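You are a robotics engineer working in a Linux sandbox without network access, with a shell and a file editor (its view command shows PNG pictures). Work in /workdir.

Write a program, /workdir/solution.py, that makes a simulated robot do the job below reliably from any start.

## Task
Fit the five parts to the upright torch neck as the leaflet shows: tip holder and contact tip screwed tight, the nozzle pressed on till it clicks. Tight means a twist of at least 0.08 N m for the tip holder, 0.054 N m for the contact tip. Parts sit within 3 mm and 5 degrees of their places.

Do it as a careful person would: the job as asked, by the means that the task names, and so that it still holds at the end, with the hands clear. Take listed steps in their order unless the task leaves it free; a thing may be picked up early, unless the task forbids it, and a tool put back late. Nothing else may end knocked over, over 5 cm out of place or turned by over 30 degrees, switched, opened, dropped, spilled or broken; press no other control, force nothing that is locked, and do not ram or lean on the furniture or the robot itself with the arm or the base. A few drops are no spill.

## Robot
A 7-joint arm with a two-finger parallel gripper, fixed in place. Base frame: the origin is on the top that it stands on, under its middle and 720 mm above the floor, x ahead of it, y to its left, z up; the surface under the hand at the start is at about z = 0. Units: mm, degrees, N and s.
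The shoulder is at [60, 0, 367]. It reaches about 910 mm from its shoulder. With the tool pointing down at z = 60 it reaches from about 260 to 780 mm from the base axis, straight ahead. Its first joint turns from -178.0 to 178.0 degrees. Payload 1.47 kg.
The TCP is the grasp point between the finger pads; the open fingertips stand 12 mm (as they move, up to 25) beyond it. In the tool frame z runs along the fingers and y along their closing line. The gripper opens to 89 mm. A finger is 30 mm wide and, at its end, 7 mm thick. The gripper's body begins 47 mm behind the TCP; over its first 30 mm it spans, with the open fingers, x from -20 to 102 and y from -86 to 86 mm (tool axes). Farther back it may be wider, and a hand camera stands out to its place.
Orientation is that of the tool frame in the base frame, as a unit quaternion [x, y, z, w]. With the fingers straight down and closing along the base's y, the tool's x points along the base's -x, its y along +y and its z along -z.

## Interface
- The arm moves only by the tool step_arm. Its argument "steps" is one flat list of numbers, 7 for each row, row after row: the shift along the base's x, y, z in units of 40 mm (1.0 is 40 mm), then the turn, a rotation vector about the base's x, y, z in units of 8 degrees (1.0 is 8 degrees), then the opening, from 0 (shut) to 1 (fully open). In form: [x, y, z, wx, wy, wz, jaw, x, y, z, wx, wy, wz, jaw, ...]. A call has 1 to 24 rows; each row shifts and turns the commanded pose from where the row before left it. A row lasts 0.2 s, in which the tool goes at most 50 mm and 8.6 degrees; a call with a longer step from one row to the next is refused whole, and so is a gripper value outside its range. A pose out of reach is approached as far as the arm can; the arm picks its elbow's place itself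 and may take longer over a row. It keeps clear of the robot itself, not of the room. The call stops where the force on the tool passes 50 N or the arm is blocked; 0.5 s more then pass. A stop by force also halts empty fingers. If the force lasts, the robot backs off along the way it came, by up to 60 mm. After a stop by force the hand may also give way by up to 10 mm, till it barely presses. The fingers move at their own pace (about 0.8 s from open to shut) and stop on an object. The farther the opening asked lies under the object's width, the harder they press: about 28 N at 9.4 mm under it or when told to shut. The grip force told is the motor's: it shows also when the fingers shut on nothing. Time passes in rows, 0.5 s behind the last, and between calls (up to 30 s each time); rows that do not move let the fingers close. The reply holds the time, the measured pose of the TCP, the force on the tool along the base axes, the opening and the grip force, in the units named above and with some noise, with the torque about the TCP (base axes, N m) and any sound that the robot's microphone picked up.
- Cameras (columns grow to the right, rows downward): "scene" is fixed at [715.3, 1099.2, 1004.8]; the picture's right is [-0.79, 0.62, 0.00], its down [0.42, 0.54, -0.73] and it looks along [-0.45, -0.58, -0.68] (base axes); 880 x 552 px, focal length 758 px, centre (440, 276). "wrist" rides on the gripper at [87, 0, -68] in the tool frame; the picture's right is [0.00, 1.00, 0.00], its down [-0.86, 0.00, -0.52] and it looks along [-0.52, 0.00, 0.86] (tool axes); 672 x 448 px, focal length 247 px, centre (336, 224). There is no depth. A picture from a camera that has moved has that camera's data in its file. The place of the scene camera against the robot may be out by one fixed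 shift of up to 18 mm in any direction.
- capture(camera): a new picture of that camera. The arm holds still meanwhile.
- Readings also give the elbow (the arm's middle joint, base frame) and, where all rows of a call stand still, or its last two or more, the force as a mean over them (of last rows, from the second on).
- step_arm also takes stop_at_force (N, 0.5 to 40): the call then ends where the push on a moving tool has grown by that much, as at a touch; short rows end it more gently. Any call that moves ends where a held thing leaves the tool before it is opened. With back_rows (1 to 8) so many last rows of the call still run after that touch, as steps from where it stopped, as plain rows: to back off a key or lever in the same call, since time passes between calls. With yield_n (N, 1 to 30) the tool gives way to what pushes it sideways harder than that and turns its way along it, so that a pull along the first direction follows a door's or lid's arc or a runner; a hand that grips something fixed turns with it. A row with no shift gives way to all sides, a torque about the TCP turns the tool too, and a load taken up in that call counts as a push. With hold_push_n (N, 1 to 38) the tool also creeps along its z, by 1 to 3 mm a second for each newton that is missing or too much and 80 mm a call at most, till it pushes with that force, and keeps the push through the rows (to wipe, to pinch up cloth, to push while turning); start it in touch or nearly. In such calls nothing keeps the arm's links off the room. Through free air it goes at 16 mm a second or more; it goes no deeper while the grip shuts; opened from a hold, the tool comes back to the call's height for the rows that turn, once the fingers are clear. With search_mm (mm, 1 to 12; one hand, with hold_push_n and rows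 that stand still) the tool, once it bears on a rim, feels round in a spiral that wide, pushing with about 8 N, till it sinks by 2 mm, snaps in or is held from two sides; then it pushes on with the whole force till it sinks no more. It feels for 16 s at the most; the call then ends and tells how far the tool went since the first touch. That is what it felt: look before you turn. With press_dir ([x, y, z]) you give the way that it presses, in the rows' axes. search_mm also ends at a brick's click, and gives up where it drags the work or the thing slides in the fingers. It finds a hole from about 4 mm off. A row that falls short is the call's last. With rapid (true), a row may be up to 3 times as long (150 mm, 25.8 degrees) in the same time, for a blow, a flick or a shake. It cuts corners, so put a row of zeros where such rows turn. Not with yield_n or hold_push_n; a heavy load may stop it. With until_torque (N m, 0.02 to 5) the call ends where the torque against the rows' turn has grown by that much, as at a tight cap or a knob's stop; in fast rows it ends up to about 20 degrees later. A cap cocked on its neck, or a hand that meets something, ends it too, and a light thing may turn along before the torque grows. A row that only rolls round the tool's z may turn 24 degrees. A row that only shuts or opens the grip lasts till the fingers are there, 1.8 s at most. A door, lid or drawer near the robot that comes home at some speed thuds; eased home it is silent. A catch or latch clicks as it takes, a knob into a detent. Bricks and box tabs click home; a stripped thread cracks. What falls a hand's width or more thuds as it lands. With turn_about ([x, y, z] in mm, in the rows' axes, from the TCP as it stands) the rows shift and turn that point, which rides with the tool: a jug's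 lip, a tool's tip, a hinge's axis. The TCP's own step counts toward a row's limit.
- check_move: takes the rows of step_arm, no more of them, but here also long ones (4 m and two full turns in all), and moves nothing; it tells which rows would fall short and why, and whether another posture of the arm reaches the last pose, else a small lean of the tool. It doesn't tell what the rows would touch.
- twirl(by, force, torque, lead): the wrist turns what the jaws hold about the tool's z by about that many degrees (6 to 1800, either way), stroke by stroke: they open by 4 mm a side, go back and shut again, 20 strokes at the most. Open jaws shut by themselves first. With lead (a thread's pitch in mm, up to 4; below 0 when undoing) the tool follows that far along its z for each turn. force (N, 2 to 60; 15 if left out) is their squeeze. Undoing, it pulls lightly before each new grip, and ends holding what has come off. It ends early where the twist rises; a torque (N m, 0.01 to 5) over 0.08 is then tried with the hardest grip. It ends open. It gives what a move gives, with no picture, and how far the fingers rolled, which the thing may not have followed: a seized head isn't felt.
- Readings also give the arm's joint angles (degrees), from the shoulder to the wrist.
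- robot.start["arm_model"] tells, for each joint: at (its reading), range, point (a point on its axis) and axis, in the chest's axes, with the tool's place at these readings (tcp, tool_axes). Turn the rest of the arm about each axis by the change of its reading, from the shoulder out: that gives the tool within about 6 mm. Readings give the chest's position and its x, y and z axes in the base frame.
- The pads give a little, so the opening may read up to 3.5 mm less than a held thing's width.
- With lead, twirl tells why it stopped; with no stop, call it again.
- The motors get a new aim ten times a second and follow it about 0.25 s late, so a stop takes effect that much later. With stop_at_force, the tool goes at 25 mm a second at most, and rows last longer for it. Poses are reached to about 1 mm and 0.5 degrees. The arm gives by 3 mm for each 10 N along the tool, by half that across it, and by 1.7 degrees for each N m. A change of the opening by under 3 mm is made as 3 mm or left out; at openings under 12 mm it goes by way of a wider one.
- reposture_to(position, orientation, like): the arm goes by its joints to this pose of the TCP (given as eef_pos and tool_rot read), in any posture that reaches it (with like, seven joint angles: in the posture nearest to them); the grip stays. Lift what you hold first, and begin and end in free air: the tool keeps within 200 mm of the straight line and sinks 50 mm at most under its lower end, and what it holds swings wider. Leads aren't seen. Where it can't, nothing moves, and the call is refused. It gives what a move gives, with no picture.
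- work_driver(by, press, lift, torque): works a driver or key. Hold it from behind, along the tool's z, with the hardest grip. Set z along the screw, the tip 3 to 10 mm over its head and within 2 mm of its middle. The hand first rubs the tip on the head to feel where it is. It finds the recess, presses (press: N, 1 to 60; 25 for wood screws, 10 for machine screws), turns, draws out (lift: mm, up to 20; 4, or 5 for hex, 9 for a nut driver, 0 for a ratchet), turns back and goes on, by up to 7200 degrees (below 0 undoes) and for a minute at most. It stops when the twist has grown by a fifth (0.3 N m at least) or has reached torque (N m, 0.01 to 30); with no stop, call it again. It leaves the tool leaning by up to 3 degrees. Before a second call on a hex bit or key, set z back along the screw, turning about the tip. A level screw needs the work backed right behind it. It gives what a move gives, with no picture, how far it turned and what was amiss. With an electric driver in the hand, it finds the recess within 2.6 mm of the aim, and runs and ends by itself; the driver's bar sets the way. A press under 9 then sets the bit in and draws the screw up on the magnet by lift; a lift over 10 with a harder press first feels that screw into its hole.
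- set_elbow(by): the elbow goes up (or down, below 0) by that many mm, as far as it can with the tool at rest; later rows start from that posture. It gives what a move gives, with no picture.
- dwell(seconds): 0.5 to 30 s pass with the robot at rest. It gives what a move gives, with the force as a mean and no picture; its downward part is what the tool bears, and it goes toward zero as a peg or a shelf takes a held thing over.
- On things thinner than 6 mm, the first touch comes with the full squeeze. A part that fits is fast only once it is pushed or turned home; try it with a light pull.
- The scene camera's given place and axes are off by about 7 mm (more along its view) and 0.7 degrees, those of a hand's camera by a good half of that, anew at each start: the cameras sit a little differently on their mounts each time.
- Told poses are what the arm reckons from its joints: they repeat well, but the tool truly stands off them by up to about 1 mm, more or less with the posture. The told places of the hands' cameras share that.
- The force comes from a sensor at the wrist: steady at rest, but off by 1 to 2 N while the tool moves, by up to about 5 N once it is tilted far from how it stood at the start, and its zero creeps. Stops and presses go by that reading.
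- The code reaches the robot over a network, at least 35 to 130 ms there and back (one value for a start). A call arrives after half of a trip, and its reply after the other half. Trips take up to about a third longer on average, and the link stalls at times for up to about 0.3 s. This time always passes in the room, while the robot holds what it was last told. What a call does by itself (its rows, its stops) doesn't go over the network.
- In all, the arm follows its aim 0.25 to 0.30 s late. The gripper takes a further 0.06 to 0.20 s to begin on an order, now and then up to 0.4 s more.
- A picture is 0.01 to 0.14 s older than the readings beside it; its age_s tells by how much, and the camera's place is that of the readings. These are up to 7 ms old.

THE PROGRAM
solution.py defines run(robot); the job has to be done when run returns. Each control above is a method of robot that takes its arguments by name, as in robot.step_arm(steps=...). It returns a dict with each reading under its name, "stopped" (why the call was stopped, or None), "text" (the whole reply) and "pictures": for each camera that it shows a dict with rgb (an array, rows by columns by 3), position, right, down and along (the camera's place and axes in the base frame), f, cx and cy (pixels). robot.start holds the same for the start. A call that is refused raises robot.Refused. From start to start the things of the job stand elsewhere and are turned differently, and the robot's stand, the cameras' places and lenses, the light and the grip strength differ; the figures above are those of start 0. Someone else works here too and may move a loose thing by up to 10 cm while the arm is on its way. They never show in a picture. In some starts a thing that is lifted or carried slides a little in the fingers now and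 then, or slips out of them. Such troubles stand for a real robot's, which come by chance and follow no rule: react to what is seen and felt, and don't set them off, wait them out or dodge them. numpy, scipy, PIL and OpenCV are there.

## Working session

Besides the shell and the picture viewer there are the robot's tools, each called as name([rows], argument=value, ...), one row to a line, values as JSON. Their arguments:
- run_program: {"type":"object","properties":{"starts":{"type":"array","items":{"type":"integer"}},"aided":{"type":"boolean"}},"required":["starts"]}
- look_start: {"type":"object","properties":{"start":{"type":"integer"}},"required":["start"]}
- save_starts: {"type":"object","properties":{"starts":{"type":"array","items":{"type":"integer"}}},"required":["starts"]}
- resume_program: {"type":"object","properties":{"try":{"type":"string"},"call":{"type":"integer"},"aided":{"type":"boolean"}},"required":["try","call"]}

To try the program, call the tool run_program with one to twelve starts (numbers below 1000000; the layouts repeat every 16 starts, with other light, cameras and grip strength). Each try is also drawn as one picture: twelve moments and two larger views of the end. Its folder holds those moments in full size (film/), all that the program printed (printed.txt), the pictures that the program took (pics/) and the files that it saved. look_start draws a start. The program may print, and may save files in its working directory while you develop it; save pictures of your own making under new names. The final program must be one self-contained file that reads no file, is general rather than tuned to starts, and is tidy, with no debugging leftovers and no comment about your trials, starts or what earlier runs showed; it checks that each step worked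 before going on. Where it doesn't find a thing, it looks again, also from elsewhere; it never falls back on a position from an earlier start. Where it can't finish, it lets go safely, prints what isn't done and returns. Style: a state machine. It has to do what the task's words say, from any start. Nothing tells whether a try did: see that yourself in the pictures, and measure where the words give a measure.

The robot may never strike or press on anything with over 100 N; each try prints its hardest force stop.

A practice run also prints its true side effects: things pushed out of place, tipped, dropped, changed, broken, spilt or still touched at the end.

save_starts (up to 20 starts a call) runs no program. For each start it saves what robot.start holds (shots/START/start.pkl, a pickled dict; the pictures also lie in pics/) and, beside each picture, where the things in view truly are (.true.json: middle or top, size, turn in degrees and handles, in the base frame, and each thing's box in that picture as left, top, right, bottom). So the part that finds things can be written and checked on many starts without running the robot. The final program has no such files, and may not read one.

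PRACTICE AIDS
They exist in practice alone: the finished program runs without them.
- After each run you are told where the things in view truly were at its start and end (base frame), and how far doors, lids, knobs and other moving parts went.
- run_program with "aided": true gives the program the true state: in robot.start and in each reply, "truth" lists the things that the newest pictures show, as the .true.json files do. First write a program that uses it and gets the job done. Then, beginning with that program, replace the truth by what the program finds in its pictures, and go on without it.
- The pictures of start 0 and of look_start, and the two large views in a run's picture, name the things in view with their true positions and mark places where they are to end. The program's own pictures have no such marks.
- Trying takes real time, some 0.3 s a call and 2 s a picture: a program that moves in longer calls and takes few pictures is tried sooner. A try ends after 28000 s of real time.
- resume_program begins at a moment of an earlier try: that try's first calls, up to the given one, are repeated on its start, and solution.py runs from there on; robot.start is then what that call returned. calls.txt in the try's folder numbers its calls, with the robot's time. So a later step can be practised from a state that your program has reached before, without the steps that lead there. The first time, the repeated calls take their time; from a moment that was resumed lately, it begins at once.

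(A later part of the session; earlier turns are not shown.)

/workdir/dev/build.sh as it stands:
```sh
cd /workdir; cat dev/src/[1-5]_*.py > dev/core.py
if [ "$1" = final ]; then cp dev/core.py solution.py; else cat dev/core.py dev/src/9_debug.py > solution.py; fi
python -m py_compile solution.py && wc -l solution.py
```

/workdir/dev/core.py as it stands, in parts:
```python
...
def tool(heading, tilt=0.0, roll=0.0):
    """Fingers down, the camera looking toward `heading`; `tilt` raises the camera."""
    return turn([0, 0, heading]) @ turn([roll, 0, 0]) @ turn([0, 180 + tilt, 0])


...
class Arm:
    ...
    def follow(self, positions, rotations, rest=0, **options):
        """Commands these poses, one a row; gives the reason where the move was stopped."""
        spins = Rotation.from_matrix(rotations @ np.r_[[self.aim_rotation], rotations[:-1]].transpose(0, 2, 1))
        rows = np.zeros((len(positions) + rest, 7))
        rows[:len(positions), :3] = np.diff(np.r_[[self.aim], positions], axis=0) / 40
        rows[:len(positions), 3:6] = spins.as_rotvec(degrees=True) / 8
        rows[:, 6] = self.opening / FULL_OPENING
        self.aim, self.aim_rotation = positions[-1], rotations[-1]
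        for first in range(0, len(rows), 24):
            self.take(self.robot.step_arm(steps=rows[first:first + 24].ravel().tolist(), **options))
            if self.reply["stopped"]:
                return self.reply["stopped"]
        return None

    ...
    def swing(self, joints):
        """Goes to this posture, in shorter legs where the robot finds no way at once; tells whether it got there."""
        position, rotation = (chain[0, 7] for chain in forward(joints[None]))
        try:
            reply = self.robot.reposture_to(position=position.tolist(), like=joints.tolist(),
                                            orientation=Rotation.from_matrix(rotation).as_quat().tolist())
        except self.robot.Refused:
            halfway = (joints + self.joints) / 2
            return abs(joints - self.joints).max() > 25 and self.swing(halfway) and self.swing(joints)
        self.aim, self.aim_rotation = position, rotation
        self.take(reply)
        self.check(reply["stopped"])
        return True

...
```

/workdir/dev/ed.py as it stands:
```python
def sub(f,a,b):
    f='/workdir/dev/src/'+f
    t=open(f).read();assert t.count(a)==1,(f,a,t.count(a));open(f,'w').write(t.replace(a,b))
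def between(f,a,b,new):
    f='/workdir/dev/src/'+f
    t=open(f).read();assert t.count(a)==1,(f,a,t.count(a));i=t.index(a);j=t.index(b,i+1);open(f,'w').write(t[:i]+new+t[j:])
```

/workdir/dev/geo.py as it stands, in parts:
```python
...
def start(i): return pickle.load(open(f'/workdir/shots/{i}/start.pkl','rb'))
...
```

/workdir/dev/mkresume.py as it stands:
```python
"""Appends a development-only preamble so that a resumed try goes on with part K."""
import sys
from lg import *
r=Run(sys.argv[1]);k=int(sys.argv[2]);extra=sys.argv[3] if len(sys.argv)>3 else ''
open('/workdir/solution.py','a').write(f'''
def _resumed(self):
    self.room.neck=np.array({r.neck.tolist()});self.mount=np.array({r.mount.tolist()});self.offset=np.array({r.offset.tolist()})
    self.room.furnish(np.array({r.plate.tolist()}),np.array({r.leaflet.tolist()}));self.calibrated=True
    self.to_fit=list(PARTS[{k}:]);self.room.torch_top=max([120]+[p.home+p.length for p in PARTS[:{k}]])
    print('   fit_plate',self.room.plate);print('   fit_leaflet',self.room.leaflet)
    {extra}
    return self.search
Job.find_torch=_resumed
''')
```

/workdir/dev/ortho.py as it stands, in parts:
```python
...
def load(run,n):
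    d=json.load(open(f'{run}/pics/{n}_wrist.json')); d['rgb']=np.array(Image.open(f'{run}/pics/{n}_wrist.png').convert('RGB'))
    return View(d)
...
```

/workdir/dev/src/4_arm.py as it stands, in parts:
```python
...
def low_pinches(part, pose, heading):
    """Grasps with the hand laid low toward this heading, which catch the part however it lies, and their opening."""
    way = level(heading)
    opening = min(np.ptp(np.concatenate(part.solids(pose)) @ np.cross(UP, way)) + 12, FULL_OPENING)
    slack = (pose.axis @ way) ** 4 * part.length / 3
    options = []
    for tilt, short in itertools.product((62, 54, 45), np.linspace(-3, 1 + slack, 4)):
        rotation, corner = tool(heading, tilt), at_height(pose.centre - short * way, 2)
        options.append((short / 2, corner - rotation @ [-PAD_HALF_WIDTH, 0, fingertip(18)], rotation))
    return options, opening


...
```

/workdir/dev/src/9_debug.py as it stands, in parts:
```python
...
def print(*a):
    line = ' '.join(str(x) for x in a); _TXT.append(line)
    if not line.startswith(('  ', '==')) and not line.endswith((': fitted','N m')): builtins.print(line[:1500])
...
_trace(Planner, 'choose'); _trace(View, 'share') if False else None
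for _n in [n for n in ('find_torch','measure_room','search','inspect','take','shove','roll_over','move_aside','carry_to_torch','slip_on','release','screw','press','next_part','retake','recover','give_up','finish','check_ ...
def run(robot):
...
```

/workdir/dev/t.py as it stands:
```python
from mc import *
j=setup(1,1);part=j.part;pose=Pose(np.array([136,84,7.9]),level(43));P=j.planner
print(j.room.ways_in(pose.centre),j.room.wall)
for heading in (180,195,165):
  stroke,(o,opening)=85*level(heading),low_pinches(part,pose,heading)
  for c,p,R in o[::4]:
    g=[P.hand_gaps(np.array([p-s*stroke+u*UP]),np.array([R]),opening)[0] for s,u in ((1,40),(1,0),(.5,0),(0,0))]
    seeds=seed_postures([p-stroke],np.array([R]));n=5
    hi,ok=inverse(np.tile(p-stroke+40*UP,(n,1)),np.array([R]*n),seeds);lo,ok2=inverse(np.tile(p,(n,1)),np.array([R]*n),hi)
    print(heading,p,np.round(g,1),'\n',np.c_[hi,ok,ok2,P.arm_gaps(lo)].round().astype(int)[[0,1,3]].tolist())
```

```bash
cd /workdir/dev && python - <<'E'
from ed import *
sub('4_arm.py', "rotation, corner = tool(heading, tilt), at_height", "rotation, corner = tool(heading + 180, tilt), at_height")
E
cd .. && sh dev/build.sh && cd dev && python t.py; OMP_NUM_THREADS=1 python mc4.py 'range(60)' | grep draw_out
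```

```text
1933 solution.py
[180, 165, 195, 210, 150, 225, 135, 240, 120] (array([-0.7,  0.7,  0. ]), np.float64(255.45691955615234))
180 [148.1  84.   27. ] [65.5 30.7 30.7  1.8] 
 [[12, 37, 1, 131, 11, 73, -177, 0, 0, 51], [15, 37, -2, 131, 13, 74, -179, 0, 0, 51], [13, 37, 0, 131, 12, 74, 183, 0, 0, 51]]
180 [144.5  84.   28.9] [64.4 41.2 33.4 -0.8] 
 [[13, 30, 1, 139, 12, 65, -176, 0, 0, 71], [17, 30, -2, 139, 14, 65, 182, 0, 0, 71], [14, 30, 0, 139, 13, 65, 183, 0, 0, 71]]
180 [140.1  84.   30.4] [57.5 50.8 21.6 -7.2] 
 [[14, 22, 1, 148, 13, 55, -176, 0, 0, 54], [18, 22, -3, 148, 14, 56, 183, 0, 0, 55], [16, 22, 0, 148, 13, 56, 183, 0, 0, 54]]
195 [147.7  87.1  27. ] [58.5 30.7 30.7  6.2] 
 [[23, 38, 1, 128, 8, 75, -177, 0, 0, 38], [26, 38, -2, 128, 9, 76, 181, 0, 0, 38], [25, 38, -1, 128, 9, 76, 182, 0, 0, 38]]
195 [144.2  86.2  28.9] [55.  41.1 35.2  2.8] 
 [[24, 31, 1, 136, 8, 67, -177, 0, 0, 69], [27, 31, -2, 136, 10, 67, 181, 0, 0, 69], [26, 31, -1, 136, 9, 67, 182, 0, 0, 69]]
195 [140.   85.1  30.4] [ 51.5  50.2  21.4 -10.6] 
 [[25, 23, 1, 145, 9, 57, -177, 0, 0, 64], [28, 23, -2, 145, 10, 57, 182, 0, 0, 65], [28, 23, -2, 145, 10, 57, 182, 0, 0, 64]]
165 [147.7  80.9  27. ] [58.3 30.7 26.  -0.1] 
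 [[0, 35, 1, 135, 14, 71, -177, 0, 0, 51], [4, 36, -3, 135, 17, 71, -179, 0, 0, 51], [2, 35, -1, 135, 16, 71, 183, 0, 0, 51]]
165 [144.2  81.8  28.9] [54.8 41.3 23.3 -1.7] 
 [[1, 28, 1, 143, 15, 63, -176, 0, 0, 71], [6, 28, -3, 143, 18, 63, -178, 0, 0, 71], [3, 28, 0, 143, 16, 63, 183, 0, 0, 71]]
165 [140.   82.9  30.4] [46.3 46.3 16.9 -5.2] 
 [[4, 20, 1, 151, 17, 53, -176, 0, 0, 41], [8, 20, -3, 151, 19, 54, 183, 0, 0, 43], [5, 20, 0, 151, 18, 54, 184, 0, 0, 42]]
-19 L1 nozzle [118.0, 143.0] a122 draw_out NONE 5s
-18 L5 holder [119.0, -88.0] a145 draw_out #1 h165 tilt54 o36 q[-33, 61, 11, 107, 163, -69, 6] 3s
-10 L1 g ring [127.0, 68.0] a-1 draw_out NONE 1s
-6 L14 ct tip [131.0, 168.0] a104 draw_out #1 h165 tilt45 o44 q[6, 51, 9, 119, -163, -52, 14] 3s
-5 L5 g ring [132.0, -77.0] a161 draw_out #1 h165 tilt54 o41 q[-33, 61, 13, 106, 163, -70, 9] 5s
-3 L14 nozzle [134.0, 93.0] a45 draw_out #0 h180 tilt54 o80 q[19, 60, -7, 107, -163, -68, -3] 5s
-1 L14 ct tip [136.0, 93.0] a70 draw_out #0 h180 tilt54 o45 q[19, 60, -7, 108, -163, -67, -3] 3s
2 L0 g ring [71.0, 224.0] a-1 draw_out #1 h285 tilt45 o40 q[88, 66, 14, 83, 163, -78, 5] NOROUTE 1s
9 L0 nozzle [69.0, 231.0] a28 draw_out #2 h285 tilt45 o88 q[89, 68, 14, 80, 163, -80, 5] NOROUTE 6s
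11 L14 holder [148.0, 45.0] a135 draw_out NONE 3s
13 L1 nozzle [150.0, 88.0] a31 draw_out #1 h165 tilt54 o81 q[4, 59, -4, 109, -163, -66, 0] 5s
13 L5 holder [150.0, -82.0] a125 draw_out #0 h180 tilt54 o44 q[-18, 61, 9, 106, 163, -69, 4] 4s
13 L0 ct tip [98.0, 235.0] a92 draw_out #1 h300 tilt45 o34 q[99, 64, 5, 86, 163, -75, -6] NOROUTE 2s
14 L14 g ring [151.0, 80.0] a-1 draw_out #0 h180 tilt54 o40 q[18, 61, -9, 106, -163, -69, -5] 2s
16 L1 ffuser [153.0, 118.0] a-1 draw_out #0 h165 tilt54 o34 q[4, 59, 1, 109, -163, -65, 5] 4s
19 L1 g ring [156.0, 31.0] a-1 draw_out NONE 1s
20 L1 ct tip [157.0, -12.0] a122 draw_out #0 h180 tilt54 o44 q[-17, 63, 20, 106, 163, -70, 16] 3s
20 L1 ffuser [157.0, 67.0] a127 draw_out #0 h180 tilt54 o41 q[18, 62, -11, 105, -163, -70, -7] 4s
23 L5 g ring [160.0, -13.0] a-1 draw_out #0 h180 tilt54 o40 q[-17, 63, 19, 105, 163, -70, 16] 2s
24 L1 ct tip [161.0, 102.0] a41 draw_out #0 h165 tilt45 o43 q[5, 51, -2, 117, -163, -57, 3] 2s
27 L1 ct tip [164.0, 2.0] a6 draw_out #0 h180 tilt54 o26 q[16, 64, -21, 104, -163, -71, -17] NOROUTE 3s
30 L1 ffuser [167.0, 63.0] a71 draw_out #0 h165 tilt54 o33 q[3, 60, -8, 107, -163, -68, -3] 7s
46 L5 ct tip [183.0, -58.0] a28 draw_out #0 h180 tilt45 o34 q[-18, 55, 13, 109, 163, -64, 8] 3s
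```

```bash
cd /workdir/dev && python - <<'E'
import pickle,glob
s=pickle.load(open(sorted(glob.glob('/workdir/shots/*/start.pkl'))[0],'rb'))
m=s['arm_model']
for j in m['joints'] if isinstance(m,dict) and 'joints' in m else m: print(j)
E
grep -h -o "like\[[^]]*\]" ../runs/04[4679]*/debug.txt | sed 's/like\[//; s/\]//' | awk -F, '{a=$5<0?-$5:$5; if(a>120) print}' | head -20; grep -h REFUSED ../runs/0[34]*/debug.txt | cut -c1-230 | head -8
```

```text
at
range
point
axis
slides
tcp
tool_axes
40,14,44,135,163,-36,-131
68,25,15,134,163,-22,-131
74,33,10,119,-163,-14,-48
71,34,7,115,-121,-1,-64
73,9,-47,151,-163,-24,130
43,15,-17,150,-163,-16,130
58,10,-43,149,-163,-24,-1
32,16,-17,149,-163,-16,-1
115,10,-101,149,-163,-34,-1
98,-19,-55,127,163,-65,112
18,21,16,139,163,-21,110
-67,13,106,136,163,-49,111
30,16,-21,138,-143,-11,-38
11,22,-2,137,-146,-4,-37
7,15,2,150,123,5,43
42,18,-25,138,-163,-27,130
32,24,-15,137,-163,-20,130
76,12,-61,137,-163,-38,130
18,23,-16,137,-163,-21,93
-74,7,55,141,163,-18,15
```

```bash
cd /workdir/dev && python - <<'E'
import pickle,glob
s=pickle.load(open(sorted(glob.glob('/workdir/shots/*/start.pkl'))[0],'rb'))
print(s['arm_model']['range'])
E
grep -h -c REFUSED ../runs/0[34]*/debug.txt | sort | uniq -c;  grep -h "like\[[^]]*,-\?163,[^]]*\]" ../runs/04[4679]*/debug.txt | head -5 | cut -c1-170
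```

```text
[[-175.0, 175.0], [-116.0, 118.0], [-175.0, 175.0], [-3.0, 181.0], [-175.0, 175.0], [-95.0, 178.0], [-175.0, 175.0]]
     67 0
   [49] repo t64.4 [119.7,285.5,162.3] F[0.0,0.5,0.3] M0.0 w59.9 q[36,16,50,135,160,-37,-127] like[40,14,44,135,163,-36,-131]   
   [50] repo t65.7 [120.1,286.0,72.3] F[0.6,0.5,-0.1] M0.01 w59.9 q[64,26,20,135,157,-22,-125] like[68,25,15,134,163,-22,-131]   
   [98] repo t143.3 [52.4,433.5,74.3] F[0.3,-0.8,-0.1] M0.01 w59.6 q[73,33,10,119,-161,-14,-50] like[74,33,10,119,-163,-14,-48]   
   [114] repo t171.1 [244.7,111.9,120.1] F[0.0,0.7,-0.4] M0.01 w60.4 q[75,10,-49,151,-162,-24,129] like[73,9,-47,151,-163,-24,130]   
   [115] repo t172.5 [245.0,112.6,79.6] F[-0.1,0.5,-0.2] M0.02 w60.4 q[46,16,-22,151,-159,-16,126] like[43,15,-17,150,-163,-16,130]   
```

```bash
cd /workdir && awk 'NR>=84 && NR<=125' runs/048_start9137/calls.txt | tr '\n' ';' | sed 's/ s / /g; s/step_arm/S/g; s/reposture_to/R/g'; sh dev/build.sh && cd dev && python mkresume.py 049_start6085 4 "self.at_torch=True; self.moves=2; self.arm.opening=0.0; self.held=Pose(np.array([0,0,6.1]),-UP); self.held_width=28.0; self.room.forget_loose_things(); self.room.filled[:,4:,4:]=False; return self.recover"; sed -i "s/'take','shove'/'take','draw_out','shove'/" src/9_debug.py
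```

```text
84 127.6 R;85 128.6 S;86 128.6 capture;87 132.3 R;88 133.6 R;89 134.6 S;90 134.6 capture;91 143.2 R;92 147.6 R;93 149.4 R;94 150.4 S;95 152.0 S;96 152.1 capture;97 153.2 S;98 157.4 S;99 160.4 S;100 161.5 S;101 162.5 S;102 164.1 S;103 165.3 S;104 166.5 S;105 168.3 S;106 171.7 R;107 172.7 S;108 172.7 capture;109 175.3 R;110 176.3 S;111 176.4 capture;112 178.8 R;113 179.8 S;114 179.9 capture;115 182.5 R;116 183.5 S;117 183.6 capture;118 188.0 R;119 189.0 S;120 189.1 capture;121 191.3 R;122 195.3 R;123 196.3 S;124 196.3 capture;125 201.4 R;1933 solution.py
```

resume_program(try="048_start6085", call=470, aided=false)

```text
start 6085: the program ran to its end; ended at 3743 s after 1932 calls; force stops 2, the hardest at 50 N; side effects: none; picture: runs/051_start6085/film.png
truly, at the start (base frame, mm): insulating ring middle [521.0, -462.0, 6.0], turned -129.0 degrees; gas diffuser middle [297.0, -309.0, 10.0], turned 176.0 degrees; tip holder middle [459.0, -147.0, 8.0], turned 30.0 degrees; contact tip middle [341.0, -173.0, 6.0], turned -122.0 degrees; gas nozzle middle [437.0, -413.0, 14.0], turned -148.0 degrees
truly, at the end (base frame, mm): insulating ring middle [416.0, -271.0, 91.0], turned -124.0 degrees; contact tip middle [415.0, -271.0, 149.0], turned 114.0 degrees; gas nozzle middle [415.0, -271.0, 133.0], turned -172.0 degrees; leaflet middle [186.0, -496.0, 133.0], turned 144.0 degrees
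gas nozzle: it did not click
gas nozzle: it did not click
gas nozzle: it did not click
gas nozzle: it did not click
gas nozzle: it did not click
gas nozzle: it did not click
gas nozzle: it did not click
gas nozzle: it did not click
gas nozzle: it did not click
gas nozzle: it did not click
gas nozzle: it did not click
gas nozzle: it did not click
gas nozzle: it did not click
gas nozzle: it did not click
gas nozzle: it did not click
gas nozzle: it did not click
gas nozzle: it did not click
Not done: gas nozzle
```

```bash
cd /workdir && grep -v "picture\|choose" runs/051_start6085/debug.txt | head -64 | sed 's/ q\[[^]]*\]//' | cut -c1-170; grep -c "heard" runs/051_start6085/debug.txt; cp solution.py /tmp/keep.py; cat > solution.py <<'E'
def run(robot):
    print(robot.start['text'].replace('\n',' | '))
E
```

```text
   fit_plate [ 415.31 -270.59  135.  ]
   fit_leaflet [ 191.71 -492.62  413.5 ]
== recover gas nozzle held P([0.  0.  6.1] az-180.0 el-90.0) truth None
   [1] step t875.3 [409.7,-267.1,171.5] F[0.0,0.2,-0.2] M-0.01 w26.1    
   [2] step t876.8 [409.4,-267.1,218.3] F[-0.3,0.0,-0.6] M0.0 w0.0    ['stopped in row 5: the held thing left the tool; the commanded pose is ']
   [3] step t878.5 [409.8,-267.3,292.1] F[-0.2,0.2,-0.5] M0.0 w0.0    
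== retake gas nozzle held None truth None
   [4] repo t879.5 [415.0,-271.1,253.7] F[-0.3,0.7,-0.4] M0.0 w0.0 like[-37,1,0,129,0,50,0]   
   [5] step t880.4 [414.7,-270.8,253.7] F[-0.3,0.8,-0.5] M0.0 w0.0    
   [6] stepG t882.0 [415.0,-270.8,238.3] F[-0.5,0.4,-0.7] M0.0 w0.0    
   [7] step t883.8 [415.0,-270.8,238.5] F[-0.6,0.3,-0.6] M0.01 w52.5    
   [8] stepG t889.1 [414.7,-271.1,190.1] F[-0.2,0.4,-0.3] M0.0 w52.5    
   [9] stepG t894.5 [415.2,-270.7,142.2] F[-0.3,0.3,-0.3] M0.01 w52.5    
   [10] stepG t897.4 [415.1,-271.1,124.5] F[0.4,0.0,0.1] M0.01 w52.5   TOUCH 
   [11] stepG t898.5 [415.4,-271.3,124.2] F[0.0,0.4,-0.2] M0.0 w52.5   TOUCH 
   [12] step t900.3 [414.6,-270.8,124.3] F[0.3,0.6,-0.2] M0.08 w27.3    
== press gas nozzle held P([  0.35  -0.   -10.5 ] az-180.0 el-89.7) truth None
   [13] step t901.2 [414.6,-270.8,124.3] F[0.4,0.5,-0.2] M0.07 w27.3    
   [14] stepG t902.4 [414.6,-270.8,124.3] F[0.1,0.2,0.0] M0.07 w27.3   TOUCH 
   [15] step t903.8 [414.5,-271.0,124.4] F[0.1,0.4,-0.5] M0.01 w37.5    
   [16] step t907.7 [414.8,-270.7,126.5] F[-0.3,0.4,-0.6] M0.01 w37.5    
   [17] stepG t909.3 [415.1,-270.7,124.1] F[-0.1,0.3,-0.4] M0.01 w37.5   TOUCH 
   [18] stepG t910.5 [414.8,-270.5,124.1] F[0.2,0.3,-0.1] M0.02 w37.5   TOUCH 
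   [19] step t912.0 [415.0,-270.6,124.2] F[0.7,-0.2,-0.3] M0.06 w27.3    
   [20] step t913.2 [415.0,-270.7,124.2] F[-1.5,1.4,4.6] M0.07 w27.3    
   [21] step t914.4 [415.0,-270.7,124.2] F[-1.5,1.7,8.1] M0.07 w27.3    
   [22] step t915.6 [415.0,-270.7,123.6] F[-2.8,2.6,11.5] M0.02 w27.3    
   [23] step t916.8 [415.0,-270.7,123.6] F[0.1,0.0,-0.4] M0.01 w27.3    
   [24] step t918.1 [415.2,-270.8,123.5] F[-0.2,0.2,-0.6] M0.01 w37.5    
   [25] step t922.1 [414.8,-270.2,125.3] F[0.0,0.3,-0.6] M0.01 w37.5    
   [26] stepG t923.8 [415.2,-270.7,123.3] F[0.1,0.1,-0.5] M0.02 w37.5   TOUCH 
   [27] stepG t924.8 [415.1,-270.7,123.3] F[-0.5,0.6,-0.3] M0.01 w37.5   TOUCH 
   [28] step t926.4 [414.9,-271.0,123.3] F[-1.3,-1.1,-0.7] M0.06 w27.3    
   [29] step t927.5 [414.9,-271.0,123.3] F[-3.5,-0.7,3.7] M0.02 w27.3    
   [30] step t928.7 [414.9,-271.0,123.3] F[-2.9,1.2,7.6] M0.03 w27.3    
   [31] step t929.9 [414.9,-271.0,123.0] F[-5.0,1.1,11.5] M0.02 w27.3    
   [32] step t931.1 [415.0,-271.0,122.2] F[-5.9,1.8,13.6] M0.03 w27.3    
   [33] step t932.2 [414.9,-271.0,122.1] F[-6.3,2.4,17.9] M0.03 w27.3    
   [34] step t933.4 [414.9,-271.0,122.1] F[-6.4,2.7,21.5] M0.01 w27.3    
   [35] step t934.6 [414.9,-271.1,122.1] F[-8.0,4.0,26.1] M0.01 w27.3    
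   [36] step t935.8 [414.9,-271.1,122.0] F[-7.9,4.6,29.6] M0.01 w27.3    
   [37] step t936.9 [414.9,-271.1,122.0] F[-7.8,4.8,33.0] M-0.02 w27.3    
   [38] step t938.1 [414.9,-271.1,122.0] F[-7.2,3.0,34.0] M0.1 w27.3    
   [39] step t939.9 [414.9,-271.1,122.1] F[1.6,-1.4,-0.8] M-0.01 w27.3    
   [40] step t941.2 [414.3,-270.6,122.2] F[-0.3,0.4,-0.3] M0.0 w37.5    
   [41] step t945.0 [414.7,-271.4,123.4] F[-0.1,0.3,-0.5] M0.01 w37.5    
   [42] stepG t946.3 [414.8,-271.1,122.2] F[-0.8,0.6,-0.4] M0.01 w37.5   TOUCH 
   [43] step t947.9 [414.8,-271.0,122.3] F[-0.2,0.4,-0.6] M0.01 w27.3    
   [44] step t949.0 [414.8,-271.0,122.3] F[-2.3,2.0,4.4] M0.01 w27.3    
   [45] step t950.2 [414.8,-271.0,122.3] F[-1.9,2.1,7.7] M0.01 w27.3    
   [46] step t951.4 [414.8,-271.0,122.3] F[-4.4,2.1,12.3] M0.06 w27.3    
   [47] step t952.6 [414.8,-271.1,122.2] F[-6.3,3.6,17.2] M0.06 w27.3    
   [48] step t953.8 [414.8,-271.1,122.2] F[-6.1,4.0,21.1] M0.06 w27.3    
   [49] step t954.9 [414.8,-271.1,122.2] F[-7.9,5.3,25.7] M0.11 w27.3    
   [50] step t956.1 [414.8,-271.1,122.2] F[-8.4,4.2,29.2] M0.15 w27.3    
   [51] step t957.3 [414.8,-271.1,122.2] F[-8.1,4.8,32.9] M0.05 w27.3    
   [52] step t958.5 [414.8,-271.1,122.2] F[-6.9,4.5,34.1] M0.02 w27.3    
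   [53] step t960.0 [414.8,-271.0,122.2] F[2.0,-0.7,-0.7] M0.0 w27.3    
   [54] step t961.4 [414.4,-271.0,122.2] F[-0.3,0.2,-0.8] M0.01 w37.5    
   [55] step t965.2 [414.5,-271.0,123.8] F[0.1,0.3,-0.6] M0.01 w37.5    
   [56] stepG t966.4 [414.6,-271.1,122.2] F[0.1,0.4,-0.4] M0.01 w37.5   TOUCH 
   [57] stepG t967.5 [414.5,-271.1,122.2] F[0.0,0.5,-0.5] M0.01 w37.5   TOUCH 
   [58] step t969.0 [414.6,-270.9,122.2] F[0.4,0.8,-0.6] M0.08 w27.3    
   [59] step t970.2 [414.6,-270.9,122.2] F[-1.7,2.0,4.1] M0.11 w27.3    
0
```

resume_program(try="048_start6085", call=468, aided=true)

```text
start 6085: the program ran to its end; ended at 863 s after 0 calls; force stops 0; side effects: th nozzle is still touched; picture: runs/052_start6085/film.png
truly, at the start (base frame, mm): insulating ring middle [521.0, -462.0, 6.0], turned -129.0 degrees; gas diffuser middle [297.0, -309.0, 10.0], turned 176.0 degrees; tip holder middle [459.0, -147.0, 8.0], turned 30.0 degrees; contact tip middle [341.0, -173.0, 6.0], turned -122.0 degrees; gas nozzle middle [437.0, -413.0, 14.0], turned -148.0 degrees
truly, at the end (base frame, mm): insulating ring middle [415.0, -270.0, 91.0], turned -121.0 degrees; contact tip middle [415.0, -271.0, 149.0], turned 114.0 degrees; gas nozzle middle [415.0, -270.0, 135.0], turned -169.0 degrees; leaflet middle [186.0, -496.0, 133.0], turned 144.0 degrees
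t: 862.6 | eef_pos: [412.8, -268.7, 171.5] | tool_rot: [0.952, -0.306, 0.001, 0.005] | ft_force: [0.0, 0.3, -0.1] | mean force: [-0.44, 0.88, 5.23] | moment: [-0.08, -0.01, 0.0] | grip_width: 26.4 | grip_force: 28.2 | joint angles: [-31.9, 9.6, -5.2, 134.0, 0.7, 36.1, -2.0] | elbow: [142.9, -57.2, 646.9] | joints allow a turn about the tool's z of: [180.0, -180.0] | the tool went since the first touch: [-2.5, 2.4, -6.6] | chest position: [-0.2, -0.0, 367.3] | chest axes: [[1.0, 0.0, 0.0], [0.0, 1.0, 0.0], [0.0, 0.0, 1.0]] | heard: snap | stopped in row 3: it sank and bears again, or is held from two sides; the commanded pose is now the measured one
```

resume_program(try="048_start6085", call=469, aided=true)

```text
start 6085: the program ran to its end; ended at 864 s after 0 calls; force stops 0; side effects: th nozzle is still touched; picture: runs/053_start6085/film.png
truly, at the start (base frame, mm): insulating ring middle [521.0, -462.0, 6.0], turned -129.0 degrees; gas diffuser middle [297.0, -309.0, 10.0], turned 176.0 degrees; tip holder middle [459.0, -147.0, 8.0], turned 30.0 degrees; contact tip middle [341.0, -173.0, 6.0], turned -122.0 degrees; gas nozzle middle [437.0, -413.0, 14.0], turned -148.0 degrees
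truly, at the end (base frame, mm): insulating ring middle [415.0, -270.0, 91.0], turned -121.0 degrees; contact tip middle [415.0, -271.0, 149.0], turned 114.0 degrees; gas nozzle middle [415.0, -269.0, 135.0], turned -168.0 degrees; leaflet middle [186.0, -496.0, 133.0], turned 144.0 degrees
t: 863.8 | eef_pos: [413.0, -268.4, 172.3] | tool_rot: [0.952, -0.306, 0.002, 0.002] | ft_force: [0.0, 0.3, -0.4] | moment: [-0.05, -0.01, 0.11] | grip_width: 26.1 | grip_force: 27.7 | joint angles: [-32.1, 9.5, -5.1, 134.0, 1.2, 36.3, -2.4] | elbow: [142.2, -57.0, 647.1] | joints allow a turn about the tool's z of: [180.0, -180.0] | chest position: [-0.2, -0.0, 367.3] | chest axes: [[1.0, 0.0, 0.0], [0.0, 1.0, 0.0], [0.0, 0.0, 1.0]] | stopped in row 3: the force on the tool changed by as much as was asked; the commanded pose now lies on the row's line, as far along as the tool got
```

```bash
cd /workdir; ls; ls dev dev/src; wc -l dev/src/*; cat dev/build.sh; cat dev/mkresume.py
```

```text
__pycache__
dev
pics
runs
shots
solution.py
start0
dev:
build.sh
c0.py
calchk.py
calchk2.py
calchk3.py
core.py
drops.py
e8.py
e9.py
ed.py
ev1.py
ev2.py
ev3.py
ev4.py
ev5.py
exp_common.py
expbase.py
expn.py
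faults.py
final_v1.py
fs.py
g1.py
g2.py
g3.py
g4.py
g5.py
geo.py
hb.py
hb2.py
held.py
hi.py
idchk.py
k0.py
k1.py
lay0.pkl
lay1.pkl
lay10.pkl
lay11.pkl
lay12.pkl
lay13.pkl
lay14.pkl
lay15.pkl
lay2.pkl
lay3.pkl
lay4.pkl
lay5.pkl
lay6.pkl
lay7.pkl
lay8.pkl
lay9.pkl
lg.py
lib0.py
lib1.py
losses.py
lr.py
m1.py
m16.py
m2.py
mc.py
mc2.py
mc3.py
mc4.py
miss.py
mkresume.py
mock.py
mont.py
moved.py
nz.py
ortho.py
p1.py
p2.py
seenchk.py
show.sh
slidechk.py
slides.py
slides2.py
src
src_ctx6
src_v1
src_v2
summ.py
t.py
t1.py
t2.py
t3.py
t4.py
t5.py
t6.py
tt.py
u1.py
u2.py
u3.py
u4.py
u5.py
v.png
v1.py
v2.py
vis1.py

dev/src:
1_base.py
2_vision.py
3_room.py
4_arm.py
5_job.py
9_debug.py
  275 dev/src/1_base.py
  386 dev/src/2_vision.py
  201 dev/src/3_room.py
  416 dev/src/4_arm.py
  586 dev/src/5_job.py
   69 dev/src/9_debug.py
 1933 total
cd /workdir; cat dev/src/[1-5]_*.py > dev/core.py
if [ "$1" = final ]; then cp dev/core.py solution.py; else cat dev/core.py dev/src/9_debug.py > solution.py; fi
python -m py_compile solution.py && wc -l solution.py
"""Appends a development-only preamble so that a resumed try goes on with part K."""
import sys
from lg import *
r=Run(sys.argv[1]);k=int(sys.argv[2]);extra=sys.argv[3] if len(sys.argv)>3 else ''
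open('/workdir/solution.py','a').write(f'''
def _resumed(self):
    self.room.neck=np.array({r.neck.tolist()});self.mount=np.array({r.mount.tolist()});self.offset=np.array({r.offset.tolist()})
    self.room.furnish(np.array({r.plate.tolist()}),np.array({r.leaflet.tolist()}));self.calibrated=True
    self.to_fit=list(PARTS[{k}:]);self.room.torch_top=max([120]+[p.home+p.length for p in PARTS[:{k}]])
    print('   fit_plate',self.room.plate);print('   fit_leaflet',self.room.leaflet)
    {extra}
    return self.search
Job.find_torch=_resumed
''')
```

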